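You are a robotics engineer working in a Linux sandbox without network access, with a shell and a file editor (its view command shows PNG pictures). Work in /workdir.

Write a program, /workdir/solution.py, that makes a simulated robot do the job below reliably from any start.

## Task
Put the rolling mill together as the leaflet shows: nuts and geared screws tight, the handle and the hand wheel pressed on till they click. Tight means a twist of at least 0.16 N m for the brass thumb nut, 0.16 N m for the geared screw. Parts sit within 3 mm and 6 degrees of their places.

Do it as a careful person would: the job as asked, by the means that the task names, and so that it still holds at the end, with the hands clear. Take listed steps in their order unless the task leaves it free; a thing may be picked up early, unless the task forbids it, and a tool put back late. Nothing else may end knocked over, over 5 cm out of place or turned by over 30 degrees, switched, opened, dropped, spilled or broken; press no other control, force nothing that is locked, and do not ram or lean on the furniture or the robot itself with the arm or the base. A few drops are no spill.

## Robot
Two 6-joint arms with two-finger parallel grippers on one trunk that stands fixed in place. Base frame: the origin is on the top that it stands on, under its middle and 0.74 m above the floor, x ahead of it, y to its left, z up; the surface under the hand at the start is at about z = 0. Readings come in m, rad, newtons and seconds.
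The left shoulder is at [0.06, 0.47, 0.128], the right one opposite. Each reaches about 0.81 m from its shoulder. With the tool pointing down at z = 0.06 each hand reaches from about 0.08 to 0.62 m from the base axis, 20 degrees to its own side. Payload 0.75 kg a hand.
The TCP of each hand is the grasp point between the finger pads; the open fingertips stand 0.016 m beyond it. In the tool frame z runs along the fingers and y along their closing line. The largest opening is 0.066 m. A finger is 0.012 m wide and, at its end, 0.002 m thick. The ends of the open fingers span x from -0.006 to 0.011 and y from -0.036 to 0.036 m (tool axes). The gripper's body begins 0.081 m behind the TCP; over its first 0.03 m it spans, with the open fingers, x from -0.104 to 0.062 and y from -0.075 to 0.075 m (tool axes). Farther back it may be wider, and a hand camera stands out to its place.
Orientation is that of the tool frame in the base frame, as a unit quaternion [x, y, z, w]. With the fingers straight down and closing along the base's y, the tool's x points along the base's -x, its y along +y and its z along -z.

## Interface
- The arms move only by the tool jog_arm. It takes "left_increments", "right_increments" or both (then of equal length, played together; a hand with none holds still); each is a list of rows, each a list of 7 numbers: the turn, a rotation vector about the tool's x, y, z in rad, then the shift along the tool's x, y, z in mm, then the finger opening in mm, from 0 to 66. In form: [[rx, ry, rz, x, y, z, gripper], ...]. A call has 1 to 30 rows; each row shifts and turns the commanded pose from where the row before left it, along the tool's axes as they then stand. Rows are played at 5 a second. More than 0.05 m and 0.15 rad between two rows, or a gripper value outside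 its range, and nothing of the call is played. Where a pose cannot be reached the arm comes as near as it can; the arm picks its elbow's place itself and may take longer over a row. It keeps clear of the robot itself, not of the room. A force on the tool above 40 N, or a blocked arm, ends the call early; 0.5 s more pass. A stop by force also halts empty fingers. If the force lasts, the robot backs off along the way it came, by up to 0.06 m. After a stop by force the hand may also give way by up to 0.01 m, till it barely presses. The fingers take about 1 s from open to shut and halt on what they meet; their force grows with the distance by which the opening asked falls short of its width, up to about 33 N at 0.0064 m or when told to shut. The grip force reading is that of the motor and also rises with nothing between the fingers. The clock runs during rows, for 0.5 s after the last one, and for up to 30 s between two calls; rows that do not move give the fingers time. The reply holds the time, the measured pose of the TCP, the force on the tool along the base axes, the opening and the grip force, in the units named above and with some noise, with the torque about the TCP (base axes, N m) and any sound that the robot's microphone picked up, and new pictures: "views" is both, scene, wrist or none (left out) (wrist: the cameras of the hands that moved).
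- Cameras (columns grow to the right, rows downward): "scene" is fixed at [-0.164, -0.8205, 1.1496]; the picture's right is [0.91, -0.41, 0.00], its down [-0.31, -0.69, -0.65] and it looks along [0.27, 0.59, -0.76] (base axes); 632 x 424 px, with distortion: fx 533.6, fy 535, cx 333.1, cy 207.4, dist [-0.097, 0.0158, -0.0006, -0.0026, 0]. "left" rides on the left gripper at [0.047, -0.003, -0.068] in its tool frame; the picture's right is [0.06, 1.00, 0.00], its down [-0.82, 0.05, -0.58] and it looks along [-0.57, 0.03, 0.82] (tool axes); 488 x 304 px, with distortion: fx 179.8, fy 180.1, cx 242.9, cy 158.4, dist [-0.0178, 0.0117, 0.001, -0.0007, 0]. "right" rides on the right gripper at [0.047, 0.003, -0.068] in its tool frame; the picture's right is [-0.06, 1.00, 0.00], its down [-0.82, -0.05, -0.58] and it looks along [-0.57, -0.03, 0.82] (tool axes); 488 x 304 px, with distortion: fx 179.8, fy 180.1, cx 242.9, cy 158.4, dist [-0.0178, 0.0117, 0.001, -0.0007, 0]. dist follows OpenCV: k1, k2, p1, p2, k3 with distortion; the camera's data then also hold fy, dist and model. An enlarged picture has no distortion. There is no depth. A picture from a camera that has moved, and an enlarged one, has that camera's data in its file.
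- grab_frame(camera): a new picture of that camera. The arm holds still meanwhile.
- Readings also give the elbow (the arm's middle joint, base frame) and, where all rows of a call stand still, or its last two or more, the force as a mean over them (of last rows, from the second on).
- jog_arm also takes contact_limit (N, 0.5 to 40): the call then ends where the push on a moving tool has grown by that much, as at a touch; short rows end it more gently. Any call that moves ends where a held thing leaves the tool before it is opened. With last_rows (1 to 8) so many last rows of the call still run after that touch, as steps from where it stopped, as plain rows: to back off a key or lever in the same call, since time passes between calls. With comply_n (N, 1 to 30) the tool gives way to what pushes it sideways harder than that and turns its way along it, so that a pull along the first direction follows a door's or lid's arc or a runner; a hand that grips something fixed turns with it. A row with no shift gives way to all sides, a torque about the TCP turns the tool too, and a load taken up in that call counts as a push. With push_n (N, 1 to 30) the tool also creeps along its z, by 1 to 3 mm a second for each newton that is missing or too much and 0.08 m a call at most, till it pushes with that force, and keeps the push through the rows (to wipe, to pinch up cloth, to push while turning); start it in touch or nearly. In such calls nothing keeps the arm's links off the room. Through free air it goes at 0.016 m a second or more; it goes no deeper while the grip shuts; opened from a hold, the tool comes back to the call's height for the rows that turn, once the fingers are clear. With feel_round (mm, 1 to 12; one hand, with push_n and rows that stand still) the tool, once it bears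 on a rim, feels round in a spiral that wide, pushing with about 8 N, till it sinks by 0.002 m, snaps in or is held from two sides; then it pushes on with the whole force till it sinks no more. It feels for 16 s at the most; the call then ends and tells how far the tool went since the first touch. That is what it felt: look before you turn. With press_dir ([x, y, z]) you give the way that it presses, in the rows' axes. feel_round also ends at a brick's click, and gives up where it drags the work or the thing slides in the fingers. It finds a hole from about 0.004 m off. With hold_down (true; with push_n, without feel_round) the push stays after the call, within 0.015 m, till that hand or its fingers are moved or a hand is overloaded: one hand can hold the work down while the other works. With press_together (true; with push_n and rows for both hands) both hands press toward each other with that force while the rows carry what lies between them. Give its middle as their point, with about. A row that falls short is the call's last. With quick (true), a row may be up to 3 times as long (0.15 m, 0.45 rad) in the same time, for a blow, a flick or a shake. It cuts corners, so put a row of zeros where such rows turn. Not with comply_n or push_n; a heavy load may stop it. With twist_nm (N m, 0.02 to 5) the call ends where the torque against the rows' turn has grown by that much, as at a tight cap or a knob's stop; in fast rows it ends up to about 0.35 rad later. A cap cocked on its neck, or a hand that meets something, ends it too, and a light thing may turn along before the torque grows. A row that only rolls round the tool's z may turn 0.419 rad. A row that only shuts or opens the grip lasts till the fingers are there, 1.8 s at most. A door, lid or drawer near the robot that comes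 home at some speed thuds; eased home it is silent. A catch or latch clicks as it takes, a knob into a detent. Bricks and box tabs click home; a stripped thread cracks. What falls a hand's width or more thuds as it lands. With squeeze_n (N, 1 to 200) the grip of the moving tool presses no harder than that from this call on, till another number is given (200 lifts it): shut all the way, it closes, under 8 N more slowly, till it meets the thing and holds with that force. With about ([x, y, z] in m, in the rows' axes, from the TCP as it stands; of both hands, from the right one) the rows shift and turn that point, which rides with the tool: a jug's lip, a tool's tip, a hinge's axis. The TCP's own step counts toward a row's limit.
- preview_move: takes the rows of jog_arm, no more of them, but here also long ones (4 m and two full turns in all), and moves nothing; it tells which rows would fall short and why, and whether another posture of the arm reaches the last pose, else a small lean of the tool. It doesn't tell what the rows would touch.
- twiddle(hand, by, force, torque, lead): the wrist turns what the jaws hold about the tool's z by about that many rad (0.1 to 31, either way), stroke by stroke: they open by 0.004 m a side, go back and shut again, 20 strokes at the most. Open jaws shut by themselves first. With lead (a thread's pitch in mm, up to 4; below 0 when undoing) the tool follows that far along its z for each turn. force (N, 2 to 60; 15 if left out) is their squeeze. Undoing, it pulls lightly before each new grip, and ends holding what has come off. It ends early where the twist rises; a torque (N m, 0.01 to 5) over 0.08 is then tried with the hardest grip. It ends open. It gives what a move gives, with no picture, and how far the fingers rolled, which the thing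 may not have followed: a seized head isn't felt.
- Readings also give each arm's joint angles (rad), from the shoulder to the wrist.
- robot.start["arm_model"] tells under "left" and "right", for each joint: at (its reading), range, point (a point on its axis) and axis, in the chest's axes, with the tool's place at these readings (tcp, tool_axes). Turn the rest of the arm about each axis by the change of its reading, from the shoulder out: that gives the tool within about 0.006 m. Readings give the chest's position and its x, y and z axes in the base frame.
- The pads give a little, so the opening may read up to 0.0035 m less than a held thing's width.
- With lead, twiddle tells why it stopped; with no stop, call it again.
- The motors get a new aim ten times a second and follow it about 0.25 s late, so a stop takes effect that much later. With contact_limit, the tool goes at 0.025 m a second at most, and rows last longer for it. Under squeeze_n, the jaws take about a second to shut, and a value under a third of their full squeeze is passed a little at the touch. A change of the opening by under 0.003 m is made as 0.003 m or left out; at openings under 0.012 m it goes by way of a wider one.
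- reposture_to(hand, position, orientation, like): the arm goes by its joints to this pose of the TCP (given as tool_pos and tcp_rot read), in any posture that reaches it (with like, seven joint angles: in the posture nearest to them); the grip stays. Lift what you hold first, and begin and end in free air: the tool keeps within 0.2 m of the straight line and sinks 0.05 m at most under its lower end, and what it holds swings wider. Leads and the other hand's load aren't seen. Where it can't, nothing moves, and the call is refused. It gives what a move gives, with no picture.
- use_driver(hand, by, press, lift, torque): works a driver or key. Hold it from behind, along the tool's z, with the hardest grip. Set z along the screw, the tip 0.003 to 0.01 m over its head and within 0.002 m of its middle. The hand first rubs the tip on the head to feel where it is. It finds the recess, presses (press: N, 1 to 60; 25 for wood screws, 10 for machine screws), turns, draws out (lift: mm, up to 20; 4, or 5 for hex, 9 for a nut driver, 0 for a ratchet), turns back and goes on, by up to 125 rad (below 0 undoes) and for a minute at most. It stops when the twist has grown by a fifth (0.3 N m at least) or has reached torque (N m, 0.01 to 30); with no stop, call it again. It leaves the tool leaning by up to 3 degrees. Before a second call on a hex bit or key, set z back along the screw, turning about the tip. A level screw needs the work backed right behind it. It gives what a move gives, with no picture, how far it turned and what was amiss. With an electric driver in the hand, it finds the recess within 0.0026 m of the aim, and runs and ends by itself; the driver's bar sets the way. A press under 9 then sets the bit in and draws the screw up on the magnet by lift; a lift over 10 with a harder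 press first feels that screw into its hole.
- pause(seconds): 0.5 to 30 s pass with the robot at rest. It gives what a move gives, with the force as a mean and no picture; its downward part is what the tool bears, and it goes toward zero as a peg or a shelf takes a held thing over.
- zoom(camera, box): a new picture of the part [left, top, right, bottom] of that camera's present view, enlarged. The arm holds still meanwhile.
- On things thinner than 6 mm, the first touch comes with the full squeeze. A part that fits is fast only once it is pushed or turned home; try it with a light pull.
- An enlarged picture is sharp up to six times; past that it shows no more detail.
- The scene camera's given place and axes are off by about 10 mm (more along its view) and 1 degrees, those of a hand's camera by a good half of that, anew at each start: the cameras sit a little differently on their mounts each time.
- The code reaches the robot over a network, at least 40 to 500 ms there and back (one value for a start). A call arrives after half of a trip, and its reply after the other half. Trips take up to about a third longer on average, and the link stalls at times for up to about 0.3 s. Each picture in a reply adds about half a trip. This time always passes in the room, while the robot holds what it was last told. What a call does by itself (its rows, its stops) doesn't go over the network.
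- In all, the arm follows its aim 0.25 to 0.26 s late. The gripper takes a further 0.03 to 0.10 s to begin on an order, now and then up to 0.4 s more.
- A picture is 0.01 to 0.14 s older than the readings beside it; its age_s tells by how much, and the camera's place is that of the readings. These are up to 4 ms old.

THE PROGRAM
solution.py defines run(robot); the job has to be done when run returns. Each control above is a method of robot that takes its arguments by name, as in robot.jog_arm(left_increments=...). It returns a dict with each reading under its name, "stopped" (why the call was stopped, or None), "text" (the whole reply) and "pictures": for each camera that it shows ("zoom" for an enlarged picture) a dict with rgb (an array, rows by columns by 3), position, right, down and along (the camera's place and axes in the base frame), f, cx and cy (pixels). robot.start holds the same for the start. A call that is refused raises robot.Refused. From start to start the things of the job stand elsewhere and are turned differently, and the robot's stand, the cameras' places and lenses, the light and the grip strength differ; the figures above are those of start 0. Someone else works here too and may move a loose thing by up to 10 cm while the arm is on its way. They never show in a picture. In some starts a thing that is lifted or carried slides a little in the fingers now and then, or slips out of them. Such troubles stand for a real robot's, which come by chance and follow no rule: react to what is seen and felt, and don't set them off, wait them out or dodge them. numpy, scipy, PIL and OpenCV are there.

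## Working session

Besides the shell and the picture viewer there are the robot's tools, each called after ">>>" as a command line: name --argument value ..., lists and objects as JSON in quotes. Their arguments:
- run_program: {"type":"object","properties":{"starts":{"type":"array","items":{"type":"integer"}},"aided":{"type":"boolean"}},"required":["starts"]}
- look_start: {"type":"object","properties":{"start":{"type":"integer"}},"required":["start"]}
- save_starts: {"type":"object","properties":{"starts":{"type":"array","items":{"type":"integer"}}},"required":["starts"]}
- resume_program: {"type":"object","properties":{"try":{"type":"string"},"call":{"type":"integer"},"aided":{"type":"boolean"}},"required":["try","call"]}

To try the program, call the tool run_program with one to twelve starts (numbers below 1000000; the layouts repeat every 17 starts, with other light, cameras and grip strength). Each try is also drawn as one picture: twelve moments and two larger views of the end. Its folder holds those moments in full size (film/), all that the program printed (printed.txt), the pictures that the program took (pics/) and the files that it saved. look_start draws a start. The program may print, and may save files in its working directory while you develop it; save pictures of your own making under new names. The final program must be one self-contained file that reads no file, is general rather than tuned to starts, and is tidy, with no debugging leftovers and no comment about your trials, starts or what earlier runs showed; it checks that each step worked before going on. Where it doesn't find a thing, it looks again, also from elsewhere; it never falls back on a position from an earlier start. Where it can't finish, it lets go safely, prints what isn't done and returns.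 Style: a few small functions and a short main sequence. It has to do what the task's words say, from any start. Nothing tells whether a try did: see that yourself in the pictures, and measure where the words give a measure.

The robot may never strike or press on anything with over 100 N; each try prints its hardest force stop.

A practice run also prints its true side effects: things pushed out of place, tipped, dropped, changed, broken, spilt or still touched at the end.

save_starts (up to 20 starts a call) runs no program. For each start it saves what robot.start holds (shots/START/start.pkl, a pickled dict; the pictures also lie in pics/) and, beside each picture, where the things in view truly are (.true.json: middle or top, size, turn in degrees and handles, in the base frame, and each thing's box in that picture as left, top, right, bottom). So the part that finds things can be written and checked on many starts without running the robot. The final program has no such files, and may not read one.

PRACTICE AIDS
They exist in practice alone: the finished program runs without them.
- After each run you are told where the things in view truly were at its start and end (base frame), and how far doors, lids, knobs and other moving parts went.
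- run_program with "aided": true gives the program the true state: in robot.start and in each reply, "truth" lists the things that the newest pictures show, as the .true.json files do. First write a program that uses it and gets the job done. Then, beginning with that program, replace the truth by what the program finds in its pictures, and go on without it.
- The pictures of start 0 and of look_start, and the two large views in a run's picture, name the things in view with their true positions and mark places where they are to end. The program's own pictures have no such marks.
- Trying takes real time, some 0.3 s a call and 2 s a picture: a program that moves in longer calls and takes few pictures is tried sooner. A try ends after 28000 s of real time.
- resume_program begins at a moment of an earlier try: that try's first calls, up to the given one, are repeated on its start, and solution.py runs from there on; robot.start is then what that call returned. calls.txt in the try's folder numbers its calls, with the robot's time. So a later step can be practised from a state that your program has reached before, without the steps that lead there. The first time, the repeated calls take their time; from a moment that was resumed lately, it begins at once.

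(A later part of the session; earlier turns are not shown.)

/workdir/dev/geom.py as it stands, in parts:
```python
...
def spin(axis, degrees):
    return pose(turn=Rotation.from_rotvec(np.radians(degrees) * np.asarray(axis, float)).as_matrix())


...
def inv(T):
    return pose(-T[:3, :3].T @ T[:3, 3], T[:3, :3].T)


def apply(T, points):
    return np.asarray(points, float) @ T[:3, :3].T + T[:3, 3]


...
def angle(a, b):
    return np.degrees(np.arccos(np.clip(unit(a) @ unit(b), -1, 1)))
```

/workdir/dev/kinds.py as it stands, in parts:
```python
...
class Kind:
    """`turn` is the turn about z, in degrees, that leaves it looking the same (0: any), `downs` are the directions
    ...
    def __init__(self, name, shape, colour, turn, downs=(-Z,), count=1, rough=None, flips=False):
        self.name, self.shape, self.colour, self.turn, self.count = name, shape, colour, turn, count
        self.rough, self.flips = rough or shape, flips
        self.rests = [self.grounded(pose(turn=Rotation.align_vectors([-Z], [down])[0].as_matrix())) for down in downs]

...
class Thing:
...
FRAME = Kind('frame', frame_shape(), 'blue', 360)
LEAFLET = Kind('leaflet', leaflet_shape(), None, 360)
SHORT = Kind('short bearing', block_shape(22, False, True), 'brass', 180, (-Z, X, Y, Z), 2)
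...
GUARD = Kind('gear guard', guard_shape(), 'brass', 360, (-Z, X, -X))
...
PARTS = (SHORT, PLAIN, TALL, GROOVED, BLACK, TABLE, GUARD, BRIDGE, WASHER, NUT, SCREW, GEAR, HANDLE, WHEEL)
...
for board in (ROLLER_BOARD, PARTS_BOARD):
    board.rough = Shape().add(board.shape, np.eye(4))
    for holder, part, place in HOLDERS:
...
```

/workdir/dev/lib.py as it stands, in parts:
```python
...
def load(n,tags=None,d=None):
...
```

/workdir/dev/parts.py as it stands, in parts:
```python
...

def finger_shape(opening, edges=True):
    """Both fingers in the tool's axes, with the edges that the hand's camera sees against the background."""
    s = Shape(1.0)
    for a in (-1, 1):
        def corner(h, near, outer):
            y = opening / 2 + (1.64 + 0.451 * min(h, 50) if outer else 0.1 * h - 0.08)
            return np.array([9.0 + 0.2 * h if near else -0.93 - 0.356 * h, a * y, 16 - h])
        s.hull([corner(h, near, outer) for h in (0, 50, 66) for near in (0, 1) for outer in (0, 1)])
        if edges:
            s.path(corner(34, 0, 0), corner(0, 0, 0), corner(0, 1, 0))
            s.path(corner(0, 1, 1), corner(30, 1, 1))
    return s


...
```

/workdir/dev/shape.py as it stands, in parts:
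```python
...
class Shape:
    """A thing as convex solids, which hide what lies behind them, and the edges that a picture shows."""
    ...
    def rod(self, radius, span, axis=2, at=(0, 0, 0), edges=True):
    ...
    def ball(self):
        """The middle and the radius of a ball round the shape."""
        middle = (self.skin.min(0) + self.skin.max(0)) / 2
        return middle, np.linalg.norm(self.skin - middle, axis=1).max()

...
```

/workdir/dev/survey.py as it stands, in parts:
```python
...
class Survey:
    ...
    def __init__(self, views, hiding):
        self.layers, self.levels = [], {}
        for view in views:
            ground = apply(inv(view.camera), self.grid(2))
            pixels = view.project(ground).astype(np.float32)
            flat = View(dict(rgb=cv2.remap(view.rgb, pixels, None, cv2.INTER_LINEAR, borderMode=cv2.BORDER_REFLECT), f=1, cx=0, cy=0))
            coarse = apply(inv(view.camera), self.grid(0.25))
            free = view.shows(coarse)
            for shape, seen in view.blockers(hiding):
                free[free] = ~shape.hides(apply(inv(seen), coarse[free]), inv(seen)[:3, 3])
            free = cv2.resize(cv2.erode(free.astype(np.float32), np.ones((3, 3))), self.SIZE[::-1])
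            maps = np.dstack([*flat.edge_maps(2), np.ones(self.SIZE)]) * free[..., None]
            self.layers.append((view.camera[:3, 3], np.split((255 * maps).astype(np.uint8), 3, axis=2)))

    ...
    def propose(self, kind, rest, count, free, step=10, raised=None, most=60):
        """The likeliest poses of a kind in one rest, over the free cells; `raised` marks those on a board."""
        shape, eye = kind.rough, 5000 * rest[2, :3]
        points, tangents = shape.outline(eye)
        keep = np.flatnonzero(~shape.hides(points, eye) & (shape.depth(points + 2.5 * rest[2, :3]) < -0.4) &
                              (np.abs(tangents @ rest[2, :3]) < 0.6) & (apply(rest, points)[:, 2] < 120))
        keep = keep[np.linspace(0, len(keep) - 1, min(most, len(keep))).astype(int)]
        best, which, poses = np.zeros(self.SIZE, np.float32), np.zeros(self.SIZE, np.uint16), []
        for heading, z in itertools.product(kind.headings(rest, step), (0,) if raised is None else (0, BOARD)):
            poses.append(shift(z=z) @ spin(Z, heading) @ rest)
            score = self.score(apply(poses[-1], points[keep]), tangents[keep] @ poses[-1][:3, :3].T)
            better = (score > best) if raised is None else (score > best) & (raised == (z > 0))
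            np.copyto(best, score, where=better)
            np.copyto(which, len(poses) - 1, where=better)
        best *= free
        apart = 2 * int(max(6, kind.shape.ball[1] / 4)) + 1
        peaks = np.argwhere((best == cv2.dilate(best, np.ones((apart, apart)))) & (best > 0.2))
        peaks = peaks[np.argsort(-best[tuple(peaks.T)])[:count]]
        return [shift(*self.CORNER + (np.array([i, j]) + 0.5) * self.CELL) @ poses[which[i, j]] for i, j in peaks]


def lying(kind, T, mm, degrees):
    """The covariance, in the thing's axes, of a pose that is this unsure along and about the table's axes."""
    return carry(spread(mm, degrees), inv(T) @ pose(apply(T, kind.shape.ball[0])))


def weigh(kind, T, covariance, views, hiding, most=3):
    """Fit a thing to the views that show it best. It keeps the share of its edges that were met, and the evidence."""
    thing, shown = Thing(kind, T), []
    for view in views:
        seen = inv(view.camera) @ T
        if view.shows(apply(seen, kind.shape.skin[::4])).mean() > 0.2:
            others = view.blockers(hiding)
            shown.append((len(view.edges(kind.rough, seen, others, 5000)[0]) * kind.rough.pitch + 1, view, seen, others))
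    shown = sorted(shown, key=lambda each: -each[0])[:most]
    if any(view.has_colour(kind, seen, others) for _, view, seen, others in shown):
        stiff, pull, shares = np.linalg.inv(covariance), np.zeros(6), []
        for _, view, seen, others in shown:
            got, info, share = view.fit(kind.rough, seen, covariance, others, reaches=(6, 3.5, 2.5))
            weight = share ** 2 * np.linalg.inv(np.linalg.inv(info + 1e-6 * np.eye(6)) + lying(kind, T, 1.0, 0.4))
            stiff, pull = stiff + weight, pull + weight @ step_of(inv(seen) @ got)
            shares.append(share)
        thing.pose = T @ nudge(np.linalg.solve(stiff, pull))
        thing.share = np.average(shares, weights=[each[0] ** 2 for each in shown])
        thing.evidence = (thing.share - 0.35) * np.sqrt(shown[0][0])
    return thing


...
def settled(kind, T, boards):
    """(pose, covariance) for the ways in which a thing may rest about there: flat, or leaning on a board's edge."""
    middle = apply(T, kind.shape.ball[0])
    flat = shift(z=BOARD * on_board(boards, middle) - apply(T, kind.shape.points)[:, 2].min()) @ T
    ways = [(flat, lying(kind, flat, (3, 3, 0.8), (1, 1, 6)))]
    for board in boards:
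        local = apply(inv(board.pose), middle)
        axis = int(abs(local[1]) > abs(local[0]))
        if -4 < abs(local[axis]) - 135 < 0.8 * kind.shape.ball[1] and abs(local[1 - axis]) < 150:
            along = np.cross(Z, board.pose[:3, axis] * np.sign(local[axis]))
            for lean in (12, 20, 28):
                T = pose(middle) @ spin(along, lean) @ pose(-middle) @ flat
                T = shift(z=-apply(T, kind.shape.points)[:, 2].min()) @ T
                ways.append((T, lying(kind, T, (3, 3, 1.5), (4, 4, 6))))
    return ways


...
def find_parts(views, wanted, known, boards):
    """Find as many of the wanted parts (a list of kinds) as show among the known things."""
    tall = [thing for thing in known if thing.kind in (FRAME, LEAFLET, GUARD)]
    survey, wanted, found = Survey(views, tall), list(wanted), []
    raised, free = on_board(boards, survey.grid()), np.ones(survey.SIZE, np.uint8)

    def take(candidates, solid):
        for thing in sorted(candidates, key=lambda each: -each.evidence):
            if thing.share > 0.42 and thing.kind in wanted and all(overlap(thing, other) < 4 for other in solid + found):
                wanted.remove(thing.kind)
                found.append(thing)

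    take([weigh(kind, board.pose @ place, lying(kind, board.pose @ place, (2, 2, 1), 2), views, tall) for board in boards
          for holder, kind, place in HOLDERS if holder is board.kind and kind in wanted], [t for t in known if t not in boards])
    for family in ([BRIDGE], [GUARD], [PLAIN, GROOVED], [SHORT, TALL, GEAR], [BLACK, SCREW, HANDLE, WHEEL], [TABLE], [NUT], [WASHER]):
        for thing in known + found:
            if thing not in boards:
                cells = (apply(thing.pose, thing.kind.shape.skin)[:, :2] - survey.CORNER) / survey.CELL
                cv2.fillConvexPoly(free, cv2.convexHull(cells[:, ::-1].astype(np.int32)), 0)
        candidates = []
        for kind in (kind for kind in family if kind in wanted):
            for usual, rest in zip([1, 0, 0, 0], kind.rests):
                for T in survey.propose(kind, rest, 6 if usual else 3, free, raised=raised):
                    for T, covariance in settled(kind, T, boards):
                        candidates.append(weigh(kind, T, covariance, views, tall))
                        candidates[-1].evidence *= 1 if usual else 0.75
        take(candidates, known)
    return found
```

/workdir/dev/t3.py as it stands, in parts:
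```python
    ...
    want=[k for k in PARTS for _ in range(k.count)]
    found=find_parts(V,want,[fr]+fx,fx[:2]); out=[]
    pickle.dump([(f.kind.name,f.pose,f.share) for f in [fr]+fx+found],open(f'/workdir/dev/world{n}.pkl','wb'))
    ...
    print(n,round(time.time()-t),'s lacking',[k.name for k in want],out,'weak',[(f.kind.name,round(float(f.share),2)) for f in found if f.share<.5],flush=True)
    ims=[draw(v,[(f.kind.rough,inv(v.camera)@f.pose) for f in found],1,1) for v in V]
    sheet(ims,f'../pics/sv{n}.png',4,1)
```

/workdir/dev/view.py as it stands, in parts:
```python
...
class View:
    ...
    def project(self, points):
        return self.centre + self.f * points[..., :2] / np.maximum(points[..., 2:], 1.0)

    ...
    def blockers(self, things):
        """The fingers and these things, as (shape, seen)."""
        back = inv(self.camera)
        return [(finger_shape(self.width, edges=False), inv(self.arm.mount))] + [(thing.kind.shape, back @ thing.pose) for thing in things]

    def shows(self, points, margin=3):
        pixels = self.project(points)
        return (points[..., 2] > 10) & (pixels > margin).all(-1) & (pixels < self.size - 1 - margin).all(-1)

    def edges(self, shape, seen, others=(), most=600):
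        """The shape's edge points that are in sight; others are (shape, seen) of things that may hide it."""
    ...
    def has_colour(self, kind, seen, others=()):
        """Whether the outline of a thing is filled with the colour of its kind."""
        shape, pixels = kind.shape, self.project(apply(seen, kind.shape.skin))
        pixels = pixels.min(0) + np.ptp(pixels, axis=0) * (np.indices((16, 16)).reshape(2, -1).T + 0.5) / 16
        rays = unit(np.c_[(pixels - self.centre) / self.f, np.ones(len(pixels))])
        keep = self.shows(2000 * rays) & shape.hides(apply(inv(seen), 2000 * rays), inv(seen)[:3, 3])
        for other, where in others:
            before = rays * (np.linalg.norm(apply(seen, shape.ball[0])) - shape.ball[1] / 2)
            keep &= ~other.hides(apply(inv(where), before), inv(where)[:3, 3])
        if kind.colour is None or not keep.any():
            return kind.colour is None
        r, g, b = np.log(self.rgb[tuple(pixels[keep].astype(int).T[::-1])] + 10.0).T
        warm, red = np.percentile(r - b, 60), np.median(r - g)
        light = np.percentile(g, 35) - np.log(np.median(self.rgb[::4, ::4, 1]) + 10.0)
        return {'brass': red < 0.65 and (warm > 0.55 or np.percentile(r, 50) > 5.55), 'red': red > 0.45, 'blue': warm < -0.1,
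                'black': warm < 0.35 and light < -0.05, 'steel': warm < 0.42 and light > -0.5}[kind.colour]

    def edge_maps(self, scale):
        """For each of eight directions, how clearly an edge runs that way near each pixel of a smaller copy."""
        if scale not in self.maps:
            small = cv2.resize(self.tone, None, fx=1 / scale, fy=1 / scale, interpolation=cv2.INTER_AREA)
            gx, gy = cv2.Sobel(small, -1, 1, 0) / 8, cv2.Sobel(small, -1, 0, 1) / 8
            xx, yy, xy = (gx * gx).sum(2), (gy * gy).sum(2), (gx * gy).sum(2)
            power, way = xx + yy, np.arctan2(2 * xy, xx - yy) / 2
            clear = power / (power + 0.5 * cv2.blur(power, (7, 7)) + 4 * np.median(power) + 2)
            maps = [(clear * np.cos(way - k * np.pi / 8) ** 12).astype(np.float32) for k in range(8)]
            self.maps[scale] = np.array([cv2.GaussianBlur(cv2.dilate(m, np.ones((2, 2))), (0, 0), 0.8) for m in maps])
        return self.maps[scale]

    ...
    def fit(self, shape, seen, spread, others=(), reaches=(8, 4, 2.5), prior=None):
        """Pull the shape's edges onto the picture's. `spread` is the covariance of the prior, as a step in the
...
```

View /workdir/pics/m.png

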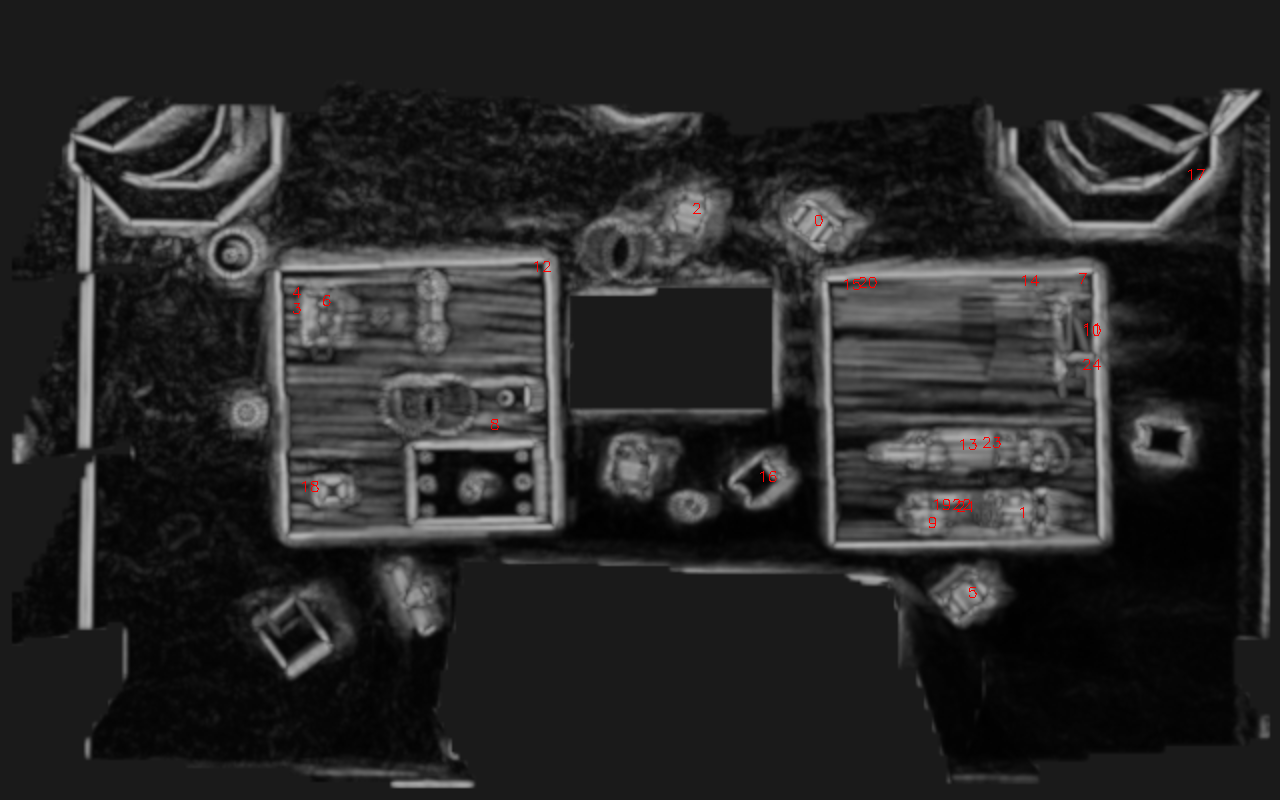

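```bash
cd /workdir/dev; python3 - <<'E'
s=open('view.py').read()
s=s.replace("def edge_maps(self, scale):","def edge_maps(self, scale, floor=2.0):").replace("4 * np.median(power) + 2)","4 * np.median(power) + floor)")
open('view.py','w').write(s)
s=open('survey.py').read()
s=s.replace("flat.edge_maps(2)","flat.edge_maps(2, floor=40.0)")
s=s.replace("apart = 2 * int(max(6, kind.shape.ball[1] / 4)) + 1","apart = 13 if kind in PARTS else 101").replace("(best > 0.2)","(best > 0.15)")
s=s.replace("view.edges(kind.rough, seen, others, 5000)[0]) * kind.rough.pitch","view.edges(kind.look, seen, others, 5000)[0]) * kind.look.pitch").replace("view.fit(kind.rough,","view.fit(kind.look,")
s=s.replace('''                for T in survey.propose(kind, rest, 6 if usual else 3, free, raised=raised):
                    for T, covariance in settled(kind, T, boards):
                        candidates.append(weigh(kind, T, covariance, views, tall))
                        candidates[-1].evidence *= 1 if usual else 0.75
''','''                poses = (T for T in survey.propose(kind, rest, 30, free, raised=raised)
                         if any(view.has_colour(kind, inv(view.camera) @ T, view.blockers(tall)) for view in views))
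                for T in itertools.islice(poses, 5 if usual else 3):
                    for twin in (SHORT, TALL) if kind in (SHORT, TALL) and usual else (kind,):
                        for way in settled(twin, T, boards):
                            candidates.append(weigh(twin, *way, views, tall))
                            candidates[-1].evidence *= 1 if usual else 0.75
''')
s=s.replace('''                ways.append((T, lying(kind, T, (3, 3, 1.5), (4, 4, 6))))
    return ways''','''                ways.append((T, lying(kind, T, (3, 3, 1.5), (4, 4, 6))))
    return [(T @ spin(Z, phase), covariance) for T, covariance in ways for phase in ((0, 5, 10) if kind.cog else (0,))]''')
s=s.replace("if any(view.has_colour(kind, seen, others) for _, view, seen, others in shown):","if any(view.has_colour(kind, seen, others) for _, view, seen, others in shown):")
open('survey.py','w').write(s)
s=open('view.py').read()
s=s.replace('''        shape, pixels = kind.shape, self.project(apply(seen, kind.shape.skin))
''','''        shape, pixels = kind.shape, self.project(apply(seen, kind.shape.skin))
        if kind.colour is None or not self.shows(apply(seen, shape.ball[0]), -20):
            return kind.colour is None
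''').replace('''        if kind.colour is None or not keep.any():
            return kind.colour is None
''','''        if keep.sum() < 20:
            return False
''')
open('view.py','w').write(s)
s=open('kinds.py').read()
s=s.replace("self.rough, self.flips = rough or shape, flips","self.look, self.rough, self.cog, self.flips = shape, rough or shape, rough is not None, flips")
s=s.replace("board.rough = Shape()","board.look = board.rough = Shape()")
s=s.replace("LEAFLET = ","""ROBOT = Kind('robot', robot_shape(), 'black', 360)
LEAFLET = """,1)
open('kinds.py','w').write(s)
s=open('parts.py').read()
s=s.replace("def finger_shape","""def robot_shape():
    \"\"\"The trunk and the feet of both arms.\"\"\"
    s = Shape(6.0)
    s.rod(56, (0, 45))
    s.rod(32, (45, 260))
    for y in (-470, 470):
        s.rod(106, (0, 20), at=(60, y, 0))
        s.rod(68, (20, 175), at=(60, y, 0))
    return s


@functools.lru_cache(None)
def finger_shape""")
open('parts.py','w').write(s)
s=open('survey.py').read()
s=s.replace("if thing.kind in (FRAME, LEAFLET, GUARD)]","if thing.kind in (FRAME, LEAFLET, GUARD, ROBOT)]").replace("            if thing not in boards:\n","            if thing.kind in PARTS:\n")
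open('survey.py','w').write(s)
s=open('t3.py').read()
s=s.replace("[fr]+fx,fx[:2]","[fr,Thing(ROBOT,np.eye(4))]+fx,fx[:2]").replace("f.kind.rough,inv","f.kind.look,inv")
open('t3.py','w').write(s)
E
rm /tmp/fix*.pkl; export OMP_NUM_THREADS=1; python3 t3.py 1 2 3 4 5  > /tmp/a & python3 t3.py 6 8 10 11 13 > /tmp/b; wait; cat /tmp/a /tmp/b
```

```text
1 49 s lacking [] ['MISS short bearing [403.  79.]', 'MISS tall bearing [277. 284.]', 'MISS pressure block [135.  49.]', 'MISS gear guard [277. 423.]'] weak [('geared screw', 0.49)]
2 45 s lacking ['brass gear'] ['tall bearing t0 as short bearing t0', 'MISS short bearing [533. 325.]'] weak []
3 50 s lacking ['geared screw', 'handle'] ['MISS pressure block [199. 338.]', 'MISS tall bearing [390. 464.]', 'MISS pressure block [470.  32.]'] weak [('brass gear', 0.49), ('pressure block', 0.44)]
4 64 s lacking [] ['MISS tall bearing [523. 285.]'] weak []
5 67 s lacking [] ['MISS short bearing [431. 111.]', 'MISS tall bearing [294. 348.]', 'MISS short bearing [215. 513.]', 'MISS feed table [ 228. -381.]'] weak [('feed table', 0.46)]
6 44 s lacking [] ['tall bearing t13 as tall bearing t0', 'MISS pressure block [ 35. 139.]', 'MISS short bearing [192. 488.]', 'pressure block t0 as pressure block t180'] weak [('plain roller', 0.48)]
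8 47 s lacking [] ['MISS short bearing [270. 144.]', 'MISS pressure block [129. 173.]', 'MISS tall bearing [521. 304.]', 'brass gear t12 as brass gear t0'] weak [('brass gear', 0.44)]
10 50 s lacking [] ['MISS short bearing [189. 499.]', 'MISS tall bearing [313. 263.]', 'MISS pressure block [341. 518.]'] weak []
11 57 s lacking [] ['MISS tall bearing [588. 294.]', 'MISS pressure block [397. 479.]'] weak []
13 69 s lacking [] ['MISS tall bearing [303. 241.]'] weak [('geared screw', 0.46)]
```

```bash
cd /workdir/dev; python3 - <<'E'
from lib import *
for n in (5,1):
  print([(a[:5],T[:2,3].round().astype(int).tolist(),round(float(s),2),int(angle(T[:3,2],Z))) for a,T,s in pickle.load(open(f'world{n}.pkl','rb')) if 'bear' in a or 'block' in a or 'guard' in a])
a=cv2.imread('../pics/sv5.png')
cv2.imwrite('../pics/m.png',a[:616])
E
```

```text
[('gear ', [270, 416], 0.75, 0), ('tall ', [344, 173], 0.94, 9), ('tall ', [344, 173], 0.94, 9), ('short', [344, 174], 0.84, 19), ('short', [344, 174], 0.84, 19), ('press', [91, 249], 0.73, 0), ('press', [169, 132], 0.81, 0)]
[('gear ', [242, -356], 0.7, 0), ('tall ', [438, 155], 0.79, 0), ('short', [118, 153], 0.95, 0), ('short', [118, 153], 0.95, 0), ('tall ', [436, 159], 0.74, 7), ('press', [320, 253], 0.78, 0), ('press', [320, 253], 0.74, 179)]
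```

View /workdir/pics/m.png

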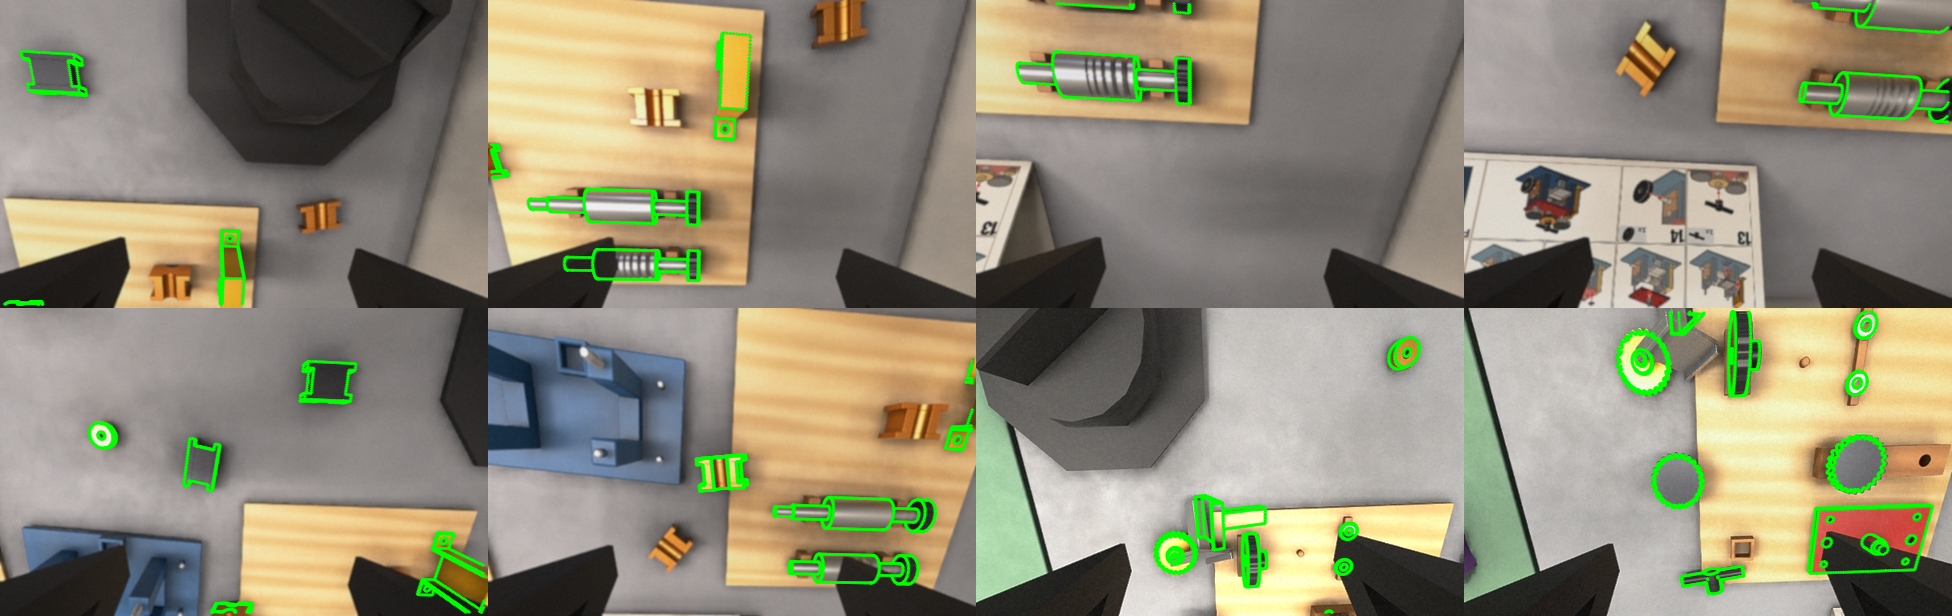

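```bash
cd /workdir; ls -la . dev; wc -l dev/*.py
```

```text
.:
total 84
drwxr-xr-x  7 agent agent  4096 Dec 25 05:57 .
drwxr-xr-x 22 root  root   4096 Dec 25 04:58 ..
-rw-r--r--  1 agent agent    41 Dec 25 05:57 .gitignore
drwxr-xr-x  2 agent agent  4096 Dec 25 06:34 dev
-rw-r--r--  1 agent agent   634 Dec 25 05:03 montage.py
drwxr-xr-x  2 agent agent  4096 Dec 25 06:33 pics
drwxr-xr-x 29 agent agent  4096 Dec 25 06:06 runs
drwxr-xr-x 19 agent agent  4096 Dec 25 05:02 shots
-rw-r--r--  1 agent agent 38827 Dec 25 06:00 solution.py
drwxr-xr-x  3 agent agent  4096 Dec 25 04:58 start0

dev:
total 420
drwxr-xr-x 2 agent agent  4096 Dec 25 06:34 .
drwxr-xr-x 7 agent agent  4096 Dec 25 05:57 ..
-rw-r--r-- 1 agent agent  6618 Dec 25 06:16 arm.py
-rw-r--r-- 1 agent agent 78395 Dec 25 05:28 cal1.pkl
-rw-r--r-- 1 agent agent  1222 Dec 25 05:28 cal1.py
-rw-r--r-- 1 agent agent  1466 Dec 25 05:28 cal2.py
-rw-r--r-- 1 agent agent  4761 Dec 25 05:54 calib.py
-rw-r--r-- 1 agent agent  1335 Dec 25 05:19 devlib.py
-rw-r--r-- 1 agent agent   541 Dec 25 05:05 e1.py
-rw-r--r-- 1 agent agent   737 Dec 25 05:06 e2.py
-rw-r--r-- 1 agent agent  1621 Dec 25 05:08 e3.py
-rw-r--r-- 1 agent agent  1330 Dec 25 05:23 e4.py
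-rw-r--r-- 1 agent agent  1216 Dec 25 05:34 e5.py
-rw-r--r-- 1 agent agent  2230 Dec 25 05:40 e6.py
-rw-r--r-- 1 agent agent  4659 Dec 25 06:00 e7.py
-rw-r--r-- 1 agent agent  3358 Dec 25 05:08 explore_lib.py
-rw-r--r-- 1 agent agent  1057 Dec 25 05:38 fr1.py
-rw-r--r-- 1 agent agent  1049 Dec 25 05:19 geom.py
-rw-r--r-- 1 agent agent   148 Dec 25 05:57 head.py
-rw-r--r-- 1 agent agent  1757 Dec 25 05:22 kin.py
-rw-r--r-- 1 agent agent  1378 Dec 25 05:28 kin2.py
-rw-r--r-- 1 agent agent  4464 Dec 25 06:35 kinds.py
-rw-r--r-- 1 agent agent  2424 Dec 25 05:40 kinem.py
-rw-r--r-- 1 agent agent  1965 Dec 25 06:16 lib.py
-rw-r--r-- 1 agent agent  1025 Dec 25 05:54 logger.py
-rw-r--r-- 1 agent agent  1196 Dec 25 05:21 m_blocks.py
-rw-r--r-- 1 agent agent  3092 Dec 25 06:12 m_board.py
-rw-r--r-- 1 agent agent  2465 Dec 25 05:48 m_fing.py
-rw-r--r-- 1 agent agent  1084 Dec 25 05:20 m_frame.py
-rw-r--r-- 1 agent agent  1731 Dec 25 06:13 m_han.py
-rw-r--r-- 1 agent agent   688 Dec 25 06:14 m_leaf.py
-rw-r--r-- 1 agent agent  3125 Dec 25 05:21 m_rest.py
-rw-r--r-- 1 agent agent  3097 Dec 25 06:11 meas2.py
-rw-r--r-- 1 agent agent  3132 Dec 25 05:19 measure.py
-rw-r--r-- 1 agent agent  1325 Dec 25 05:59 mock.py
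-rw-r--r-- 1 agent agent  5974 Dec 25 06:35 parts.py
-rw-r--r-- 1 agent agent   927 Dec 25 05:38 plot.py
-rw-r--r-- 1 agent agent  6076 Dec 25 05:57 shape.py
-rw-r--r-- 1 agent agent   969 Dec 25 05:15 showlog.py
-rw-r--r-- 1 agent agent  9725 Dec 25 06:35 survey.py
-rw-r--r-- 1 agent agent   368 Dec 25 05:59 t1.py
-rw-r--r-- 1 agent agent   908 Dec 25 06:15 t2.py
-rw-r--r-- 1 agent agent  1612 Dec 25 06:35 t3.py
-rw-r--r-- 1 agent agent  1177 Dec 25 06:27 t4.py
-rw-r--r-- 1 agent agent   601 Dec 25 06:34 t5.py
-rw-r--r-- 1 agent agent  8363 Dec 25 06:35 view.py
-rw-r--r-- 1 agent agent  4712 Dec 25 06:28 world0.pkl
-rw-r--r-- 1 agent agent  4712 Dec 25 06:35 world1.pkl
-rw-r--r-- 1 agent agent  4712 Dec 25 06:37 world10.pkl
-rw-r--r-- 1 agent agent  4712 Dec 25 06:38 world11.pkl
-rw-r--r-- 1 agent agent  4529 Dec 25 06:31 world12.pkl
-rw-r--r-- 1 agent agent  4712 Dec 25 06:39 world13.pkl
-rw-r--r-- 1 agent agent  4712 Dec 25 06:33 world14.pkl
-rw-r--r-- 1 agent agent  4518 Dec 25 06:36 world2.pkl
-rw-r--r-- 1 agent agent  4339 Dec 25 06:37 world3.pkl
-rw-r--r-- 1 agent agent  4712 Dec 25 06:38 world4.pkl
-rw-r--r-- 1 agent agent  4712 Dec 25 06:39 world5.pkl
-rw-r--r-- 1 agent agent  4712 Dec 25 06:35 world6.pkl
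-rw-r--r-- 1 agent agent  4712 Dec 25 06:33 world7.pkl
-rw-r--r-- 1 agent agent  4712 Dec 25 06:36 world8.pkl
-rw-r--r-- 1 agent agent  4712 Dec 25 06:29 world9.pkl
   132 dev/arm.py
    20 dev/cal1.py
    25 dev/cal2.py
    98 dev/calib.py
    28 dev/devlib.py
    14 dev/e1.py
    17 dev/e2.py
    33 dev/e3.py
    28 dev/e4.py
    21 dev/e5.py
    40 dev/e6.py
    81 dev/e7.py
    68 dev/explore_lib.py
    19 dev/fr1.py
    47 dev/geom.py
     8 dev/head.py
    31 dev/kin.py
    25 dev/kin2.py
    70 dev/kinds.py
    51 dev/kinem.py
    33 dev/lib.py
    23 dev/logger.py
    21 dev/m_blocks.py
    48 dev/m_board.py
    32 dev/m_fing.py
    23 dev/m_frame.py
    28 dev/m_han.py
    15 dev/m_leaf.py
    55 dev/m_rest.py
    45 dev/meas2.py
    56 dev/measure.py
    23 dev/mock.py
   165 dev/parts.py
    13 dev/plot.py
   115 dev/shape.py
    16 dev/showlog.py
   161 dev/survey.py
    10 dev/t1.py
    10 dev/t2.py
    21 dev/t3.py
    14 dev/t4.py
    11 dev/t5.py
   131 dev/view.py
  1925 total
```

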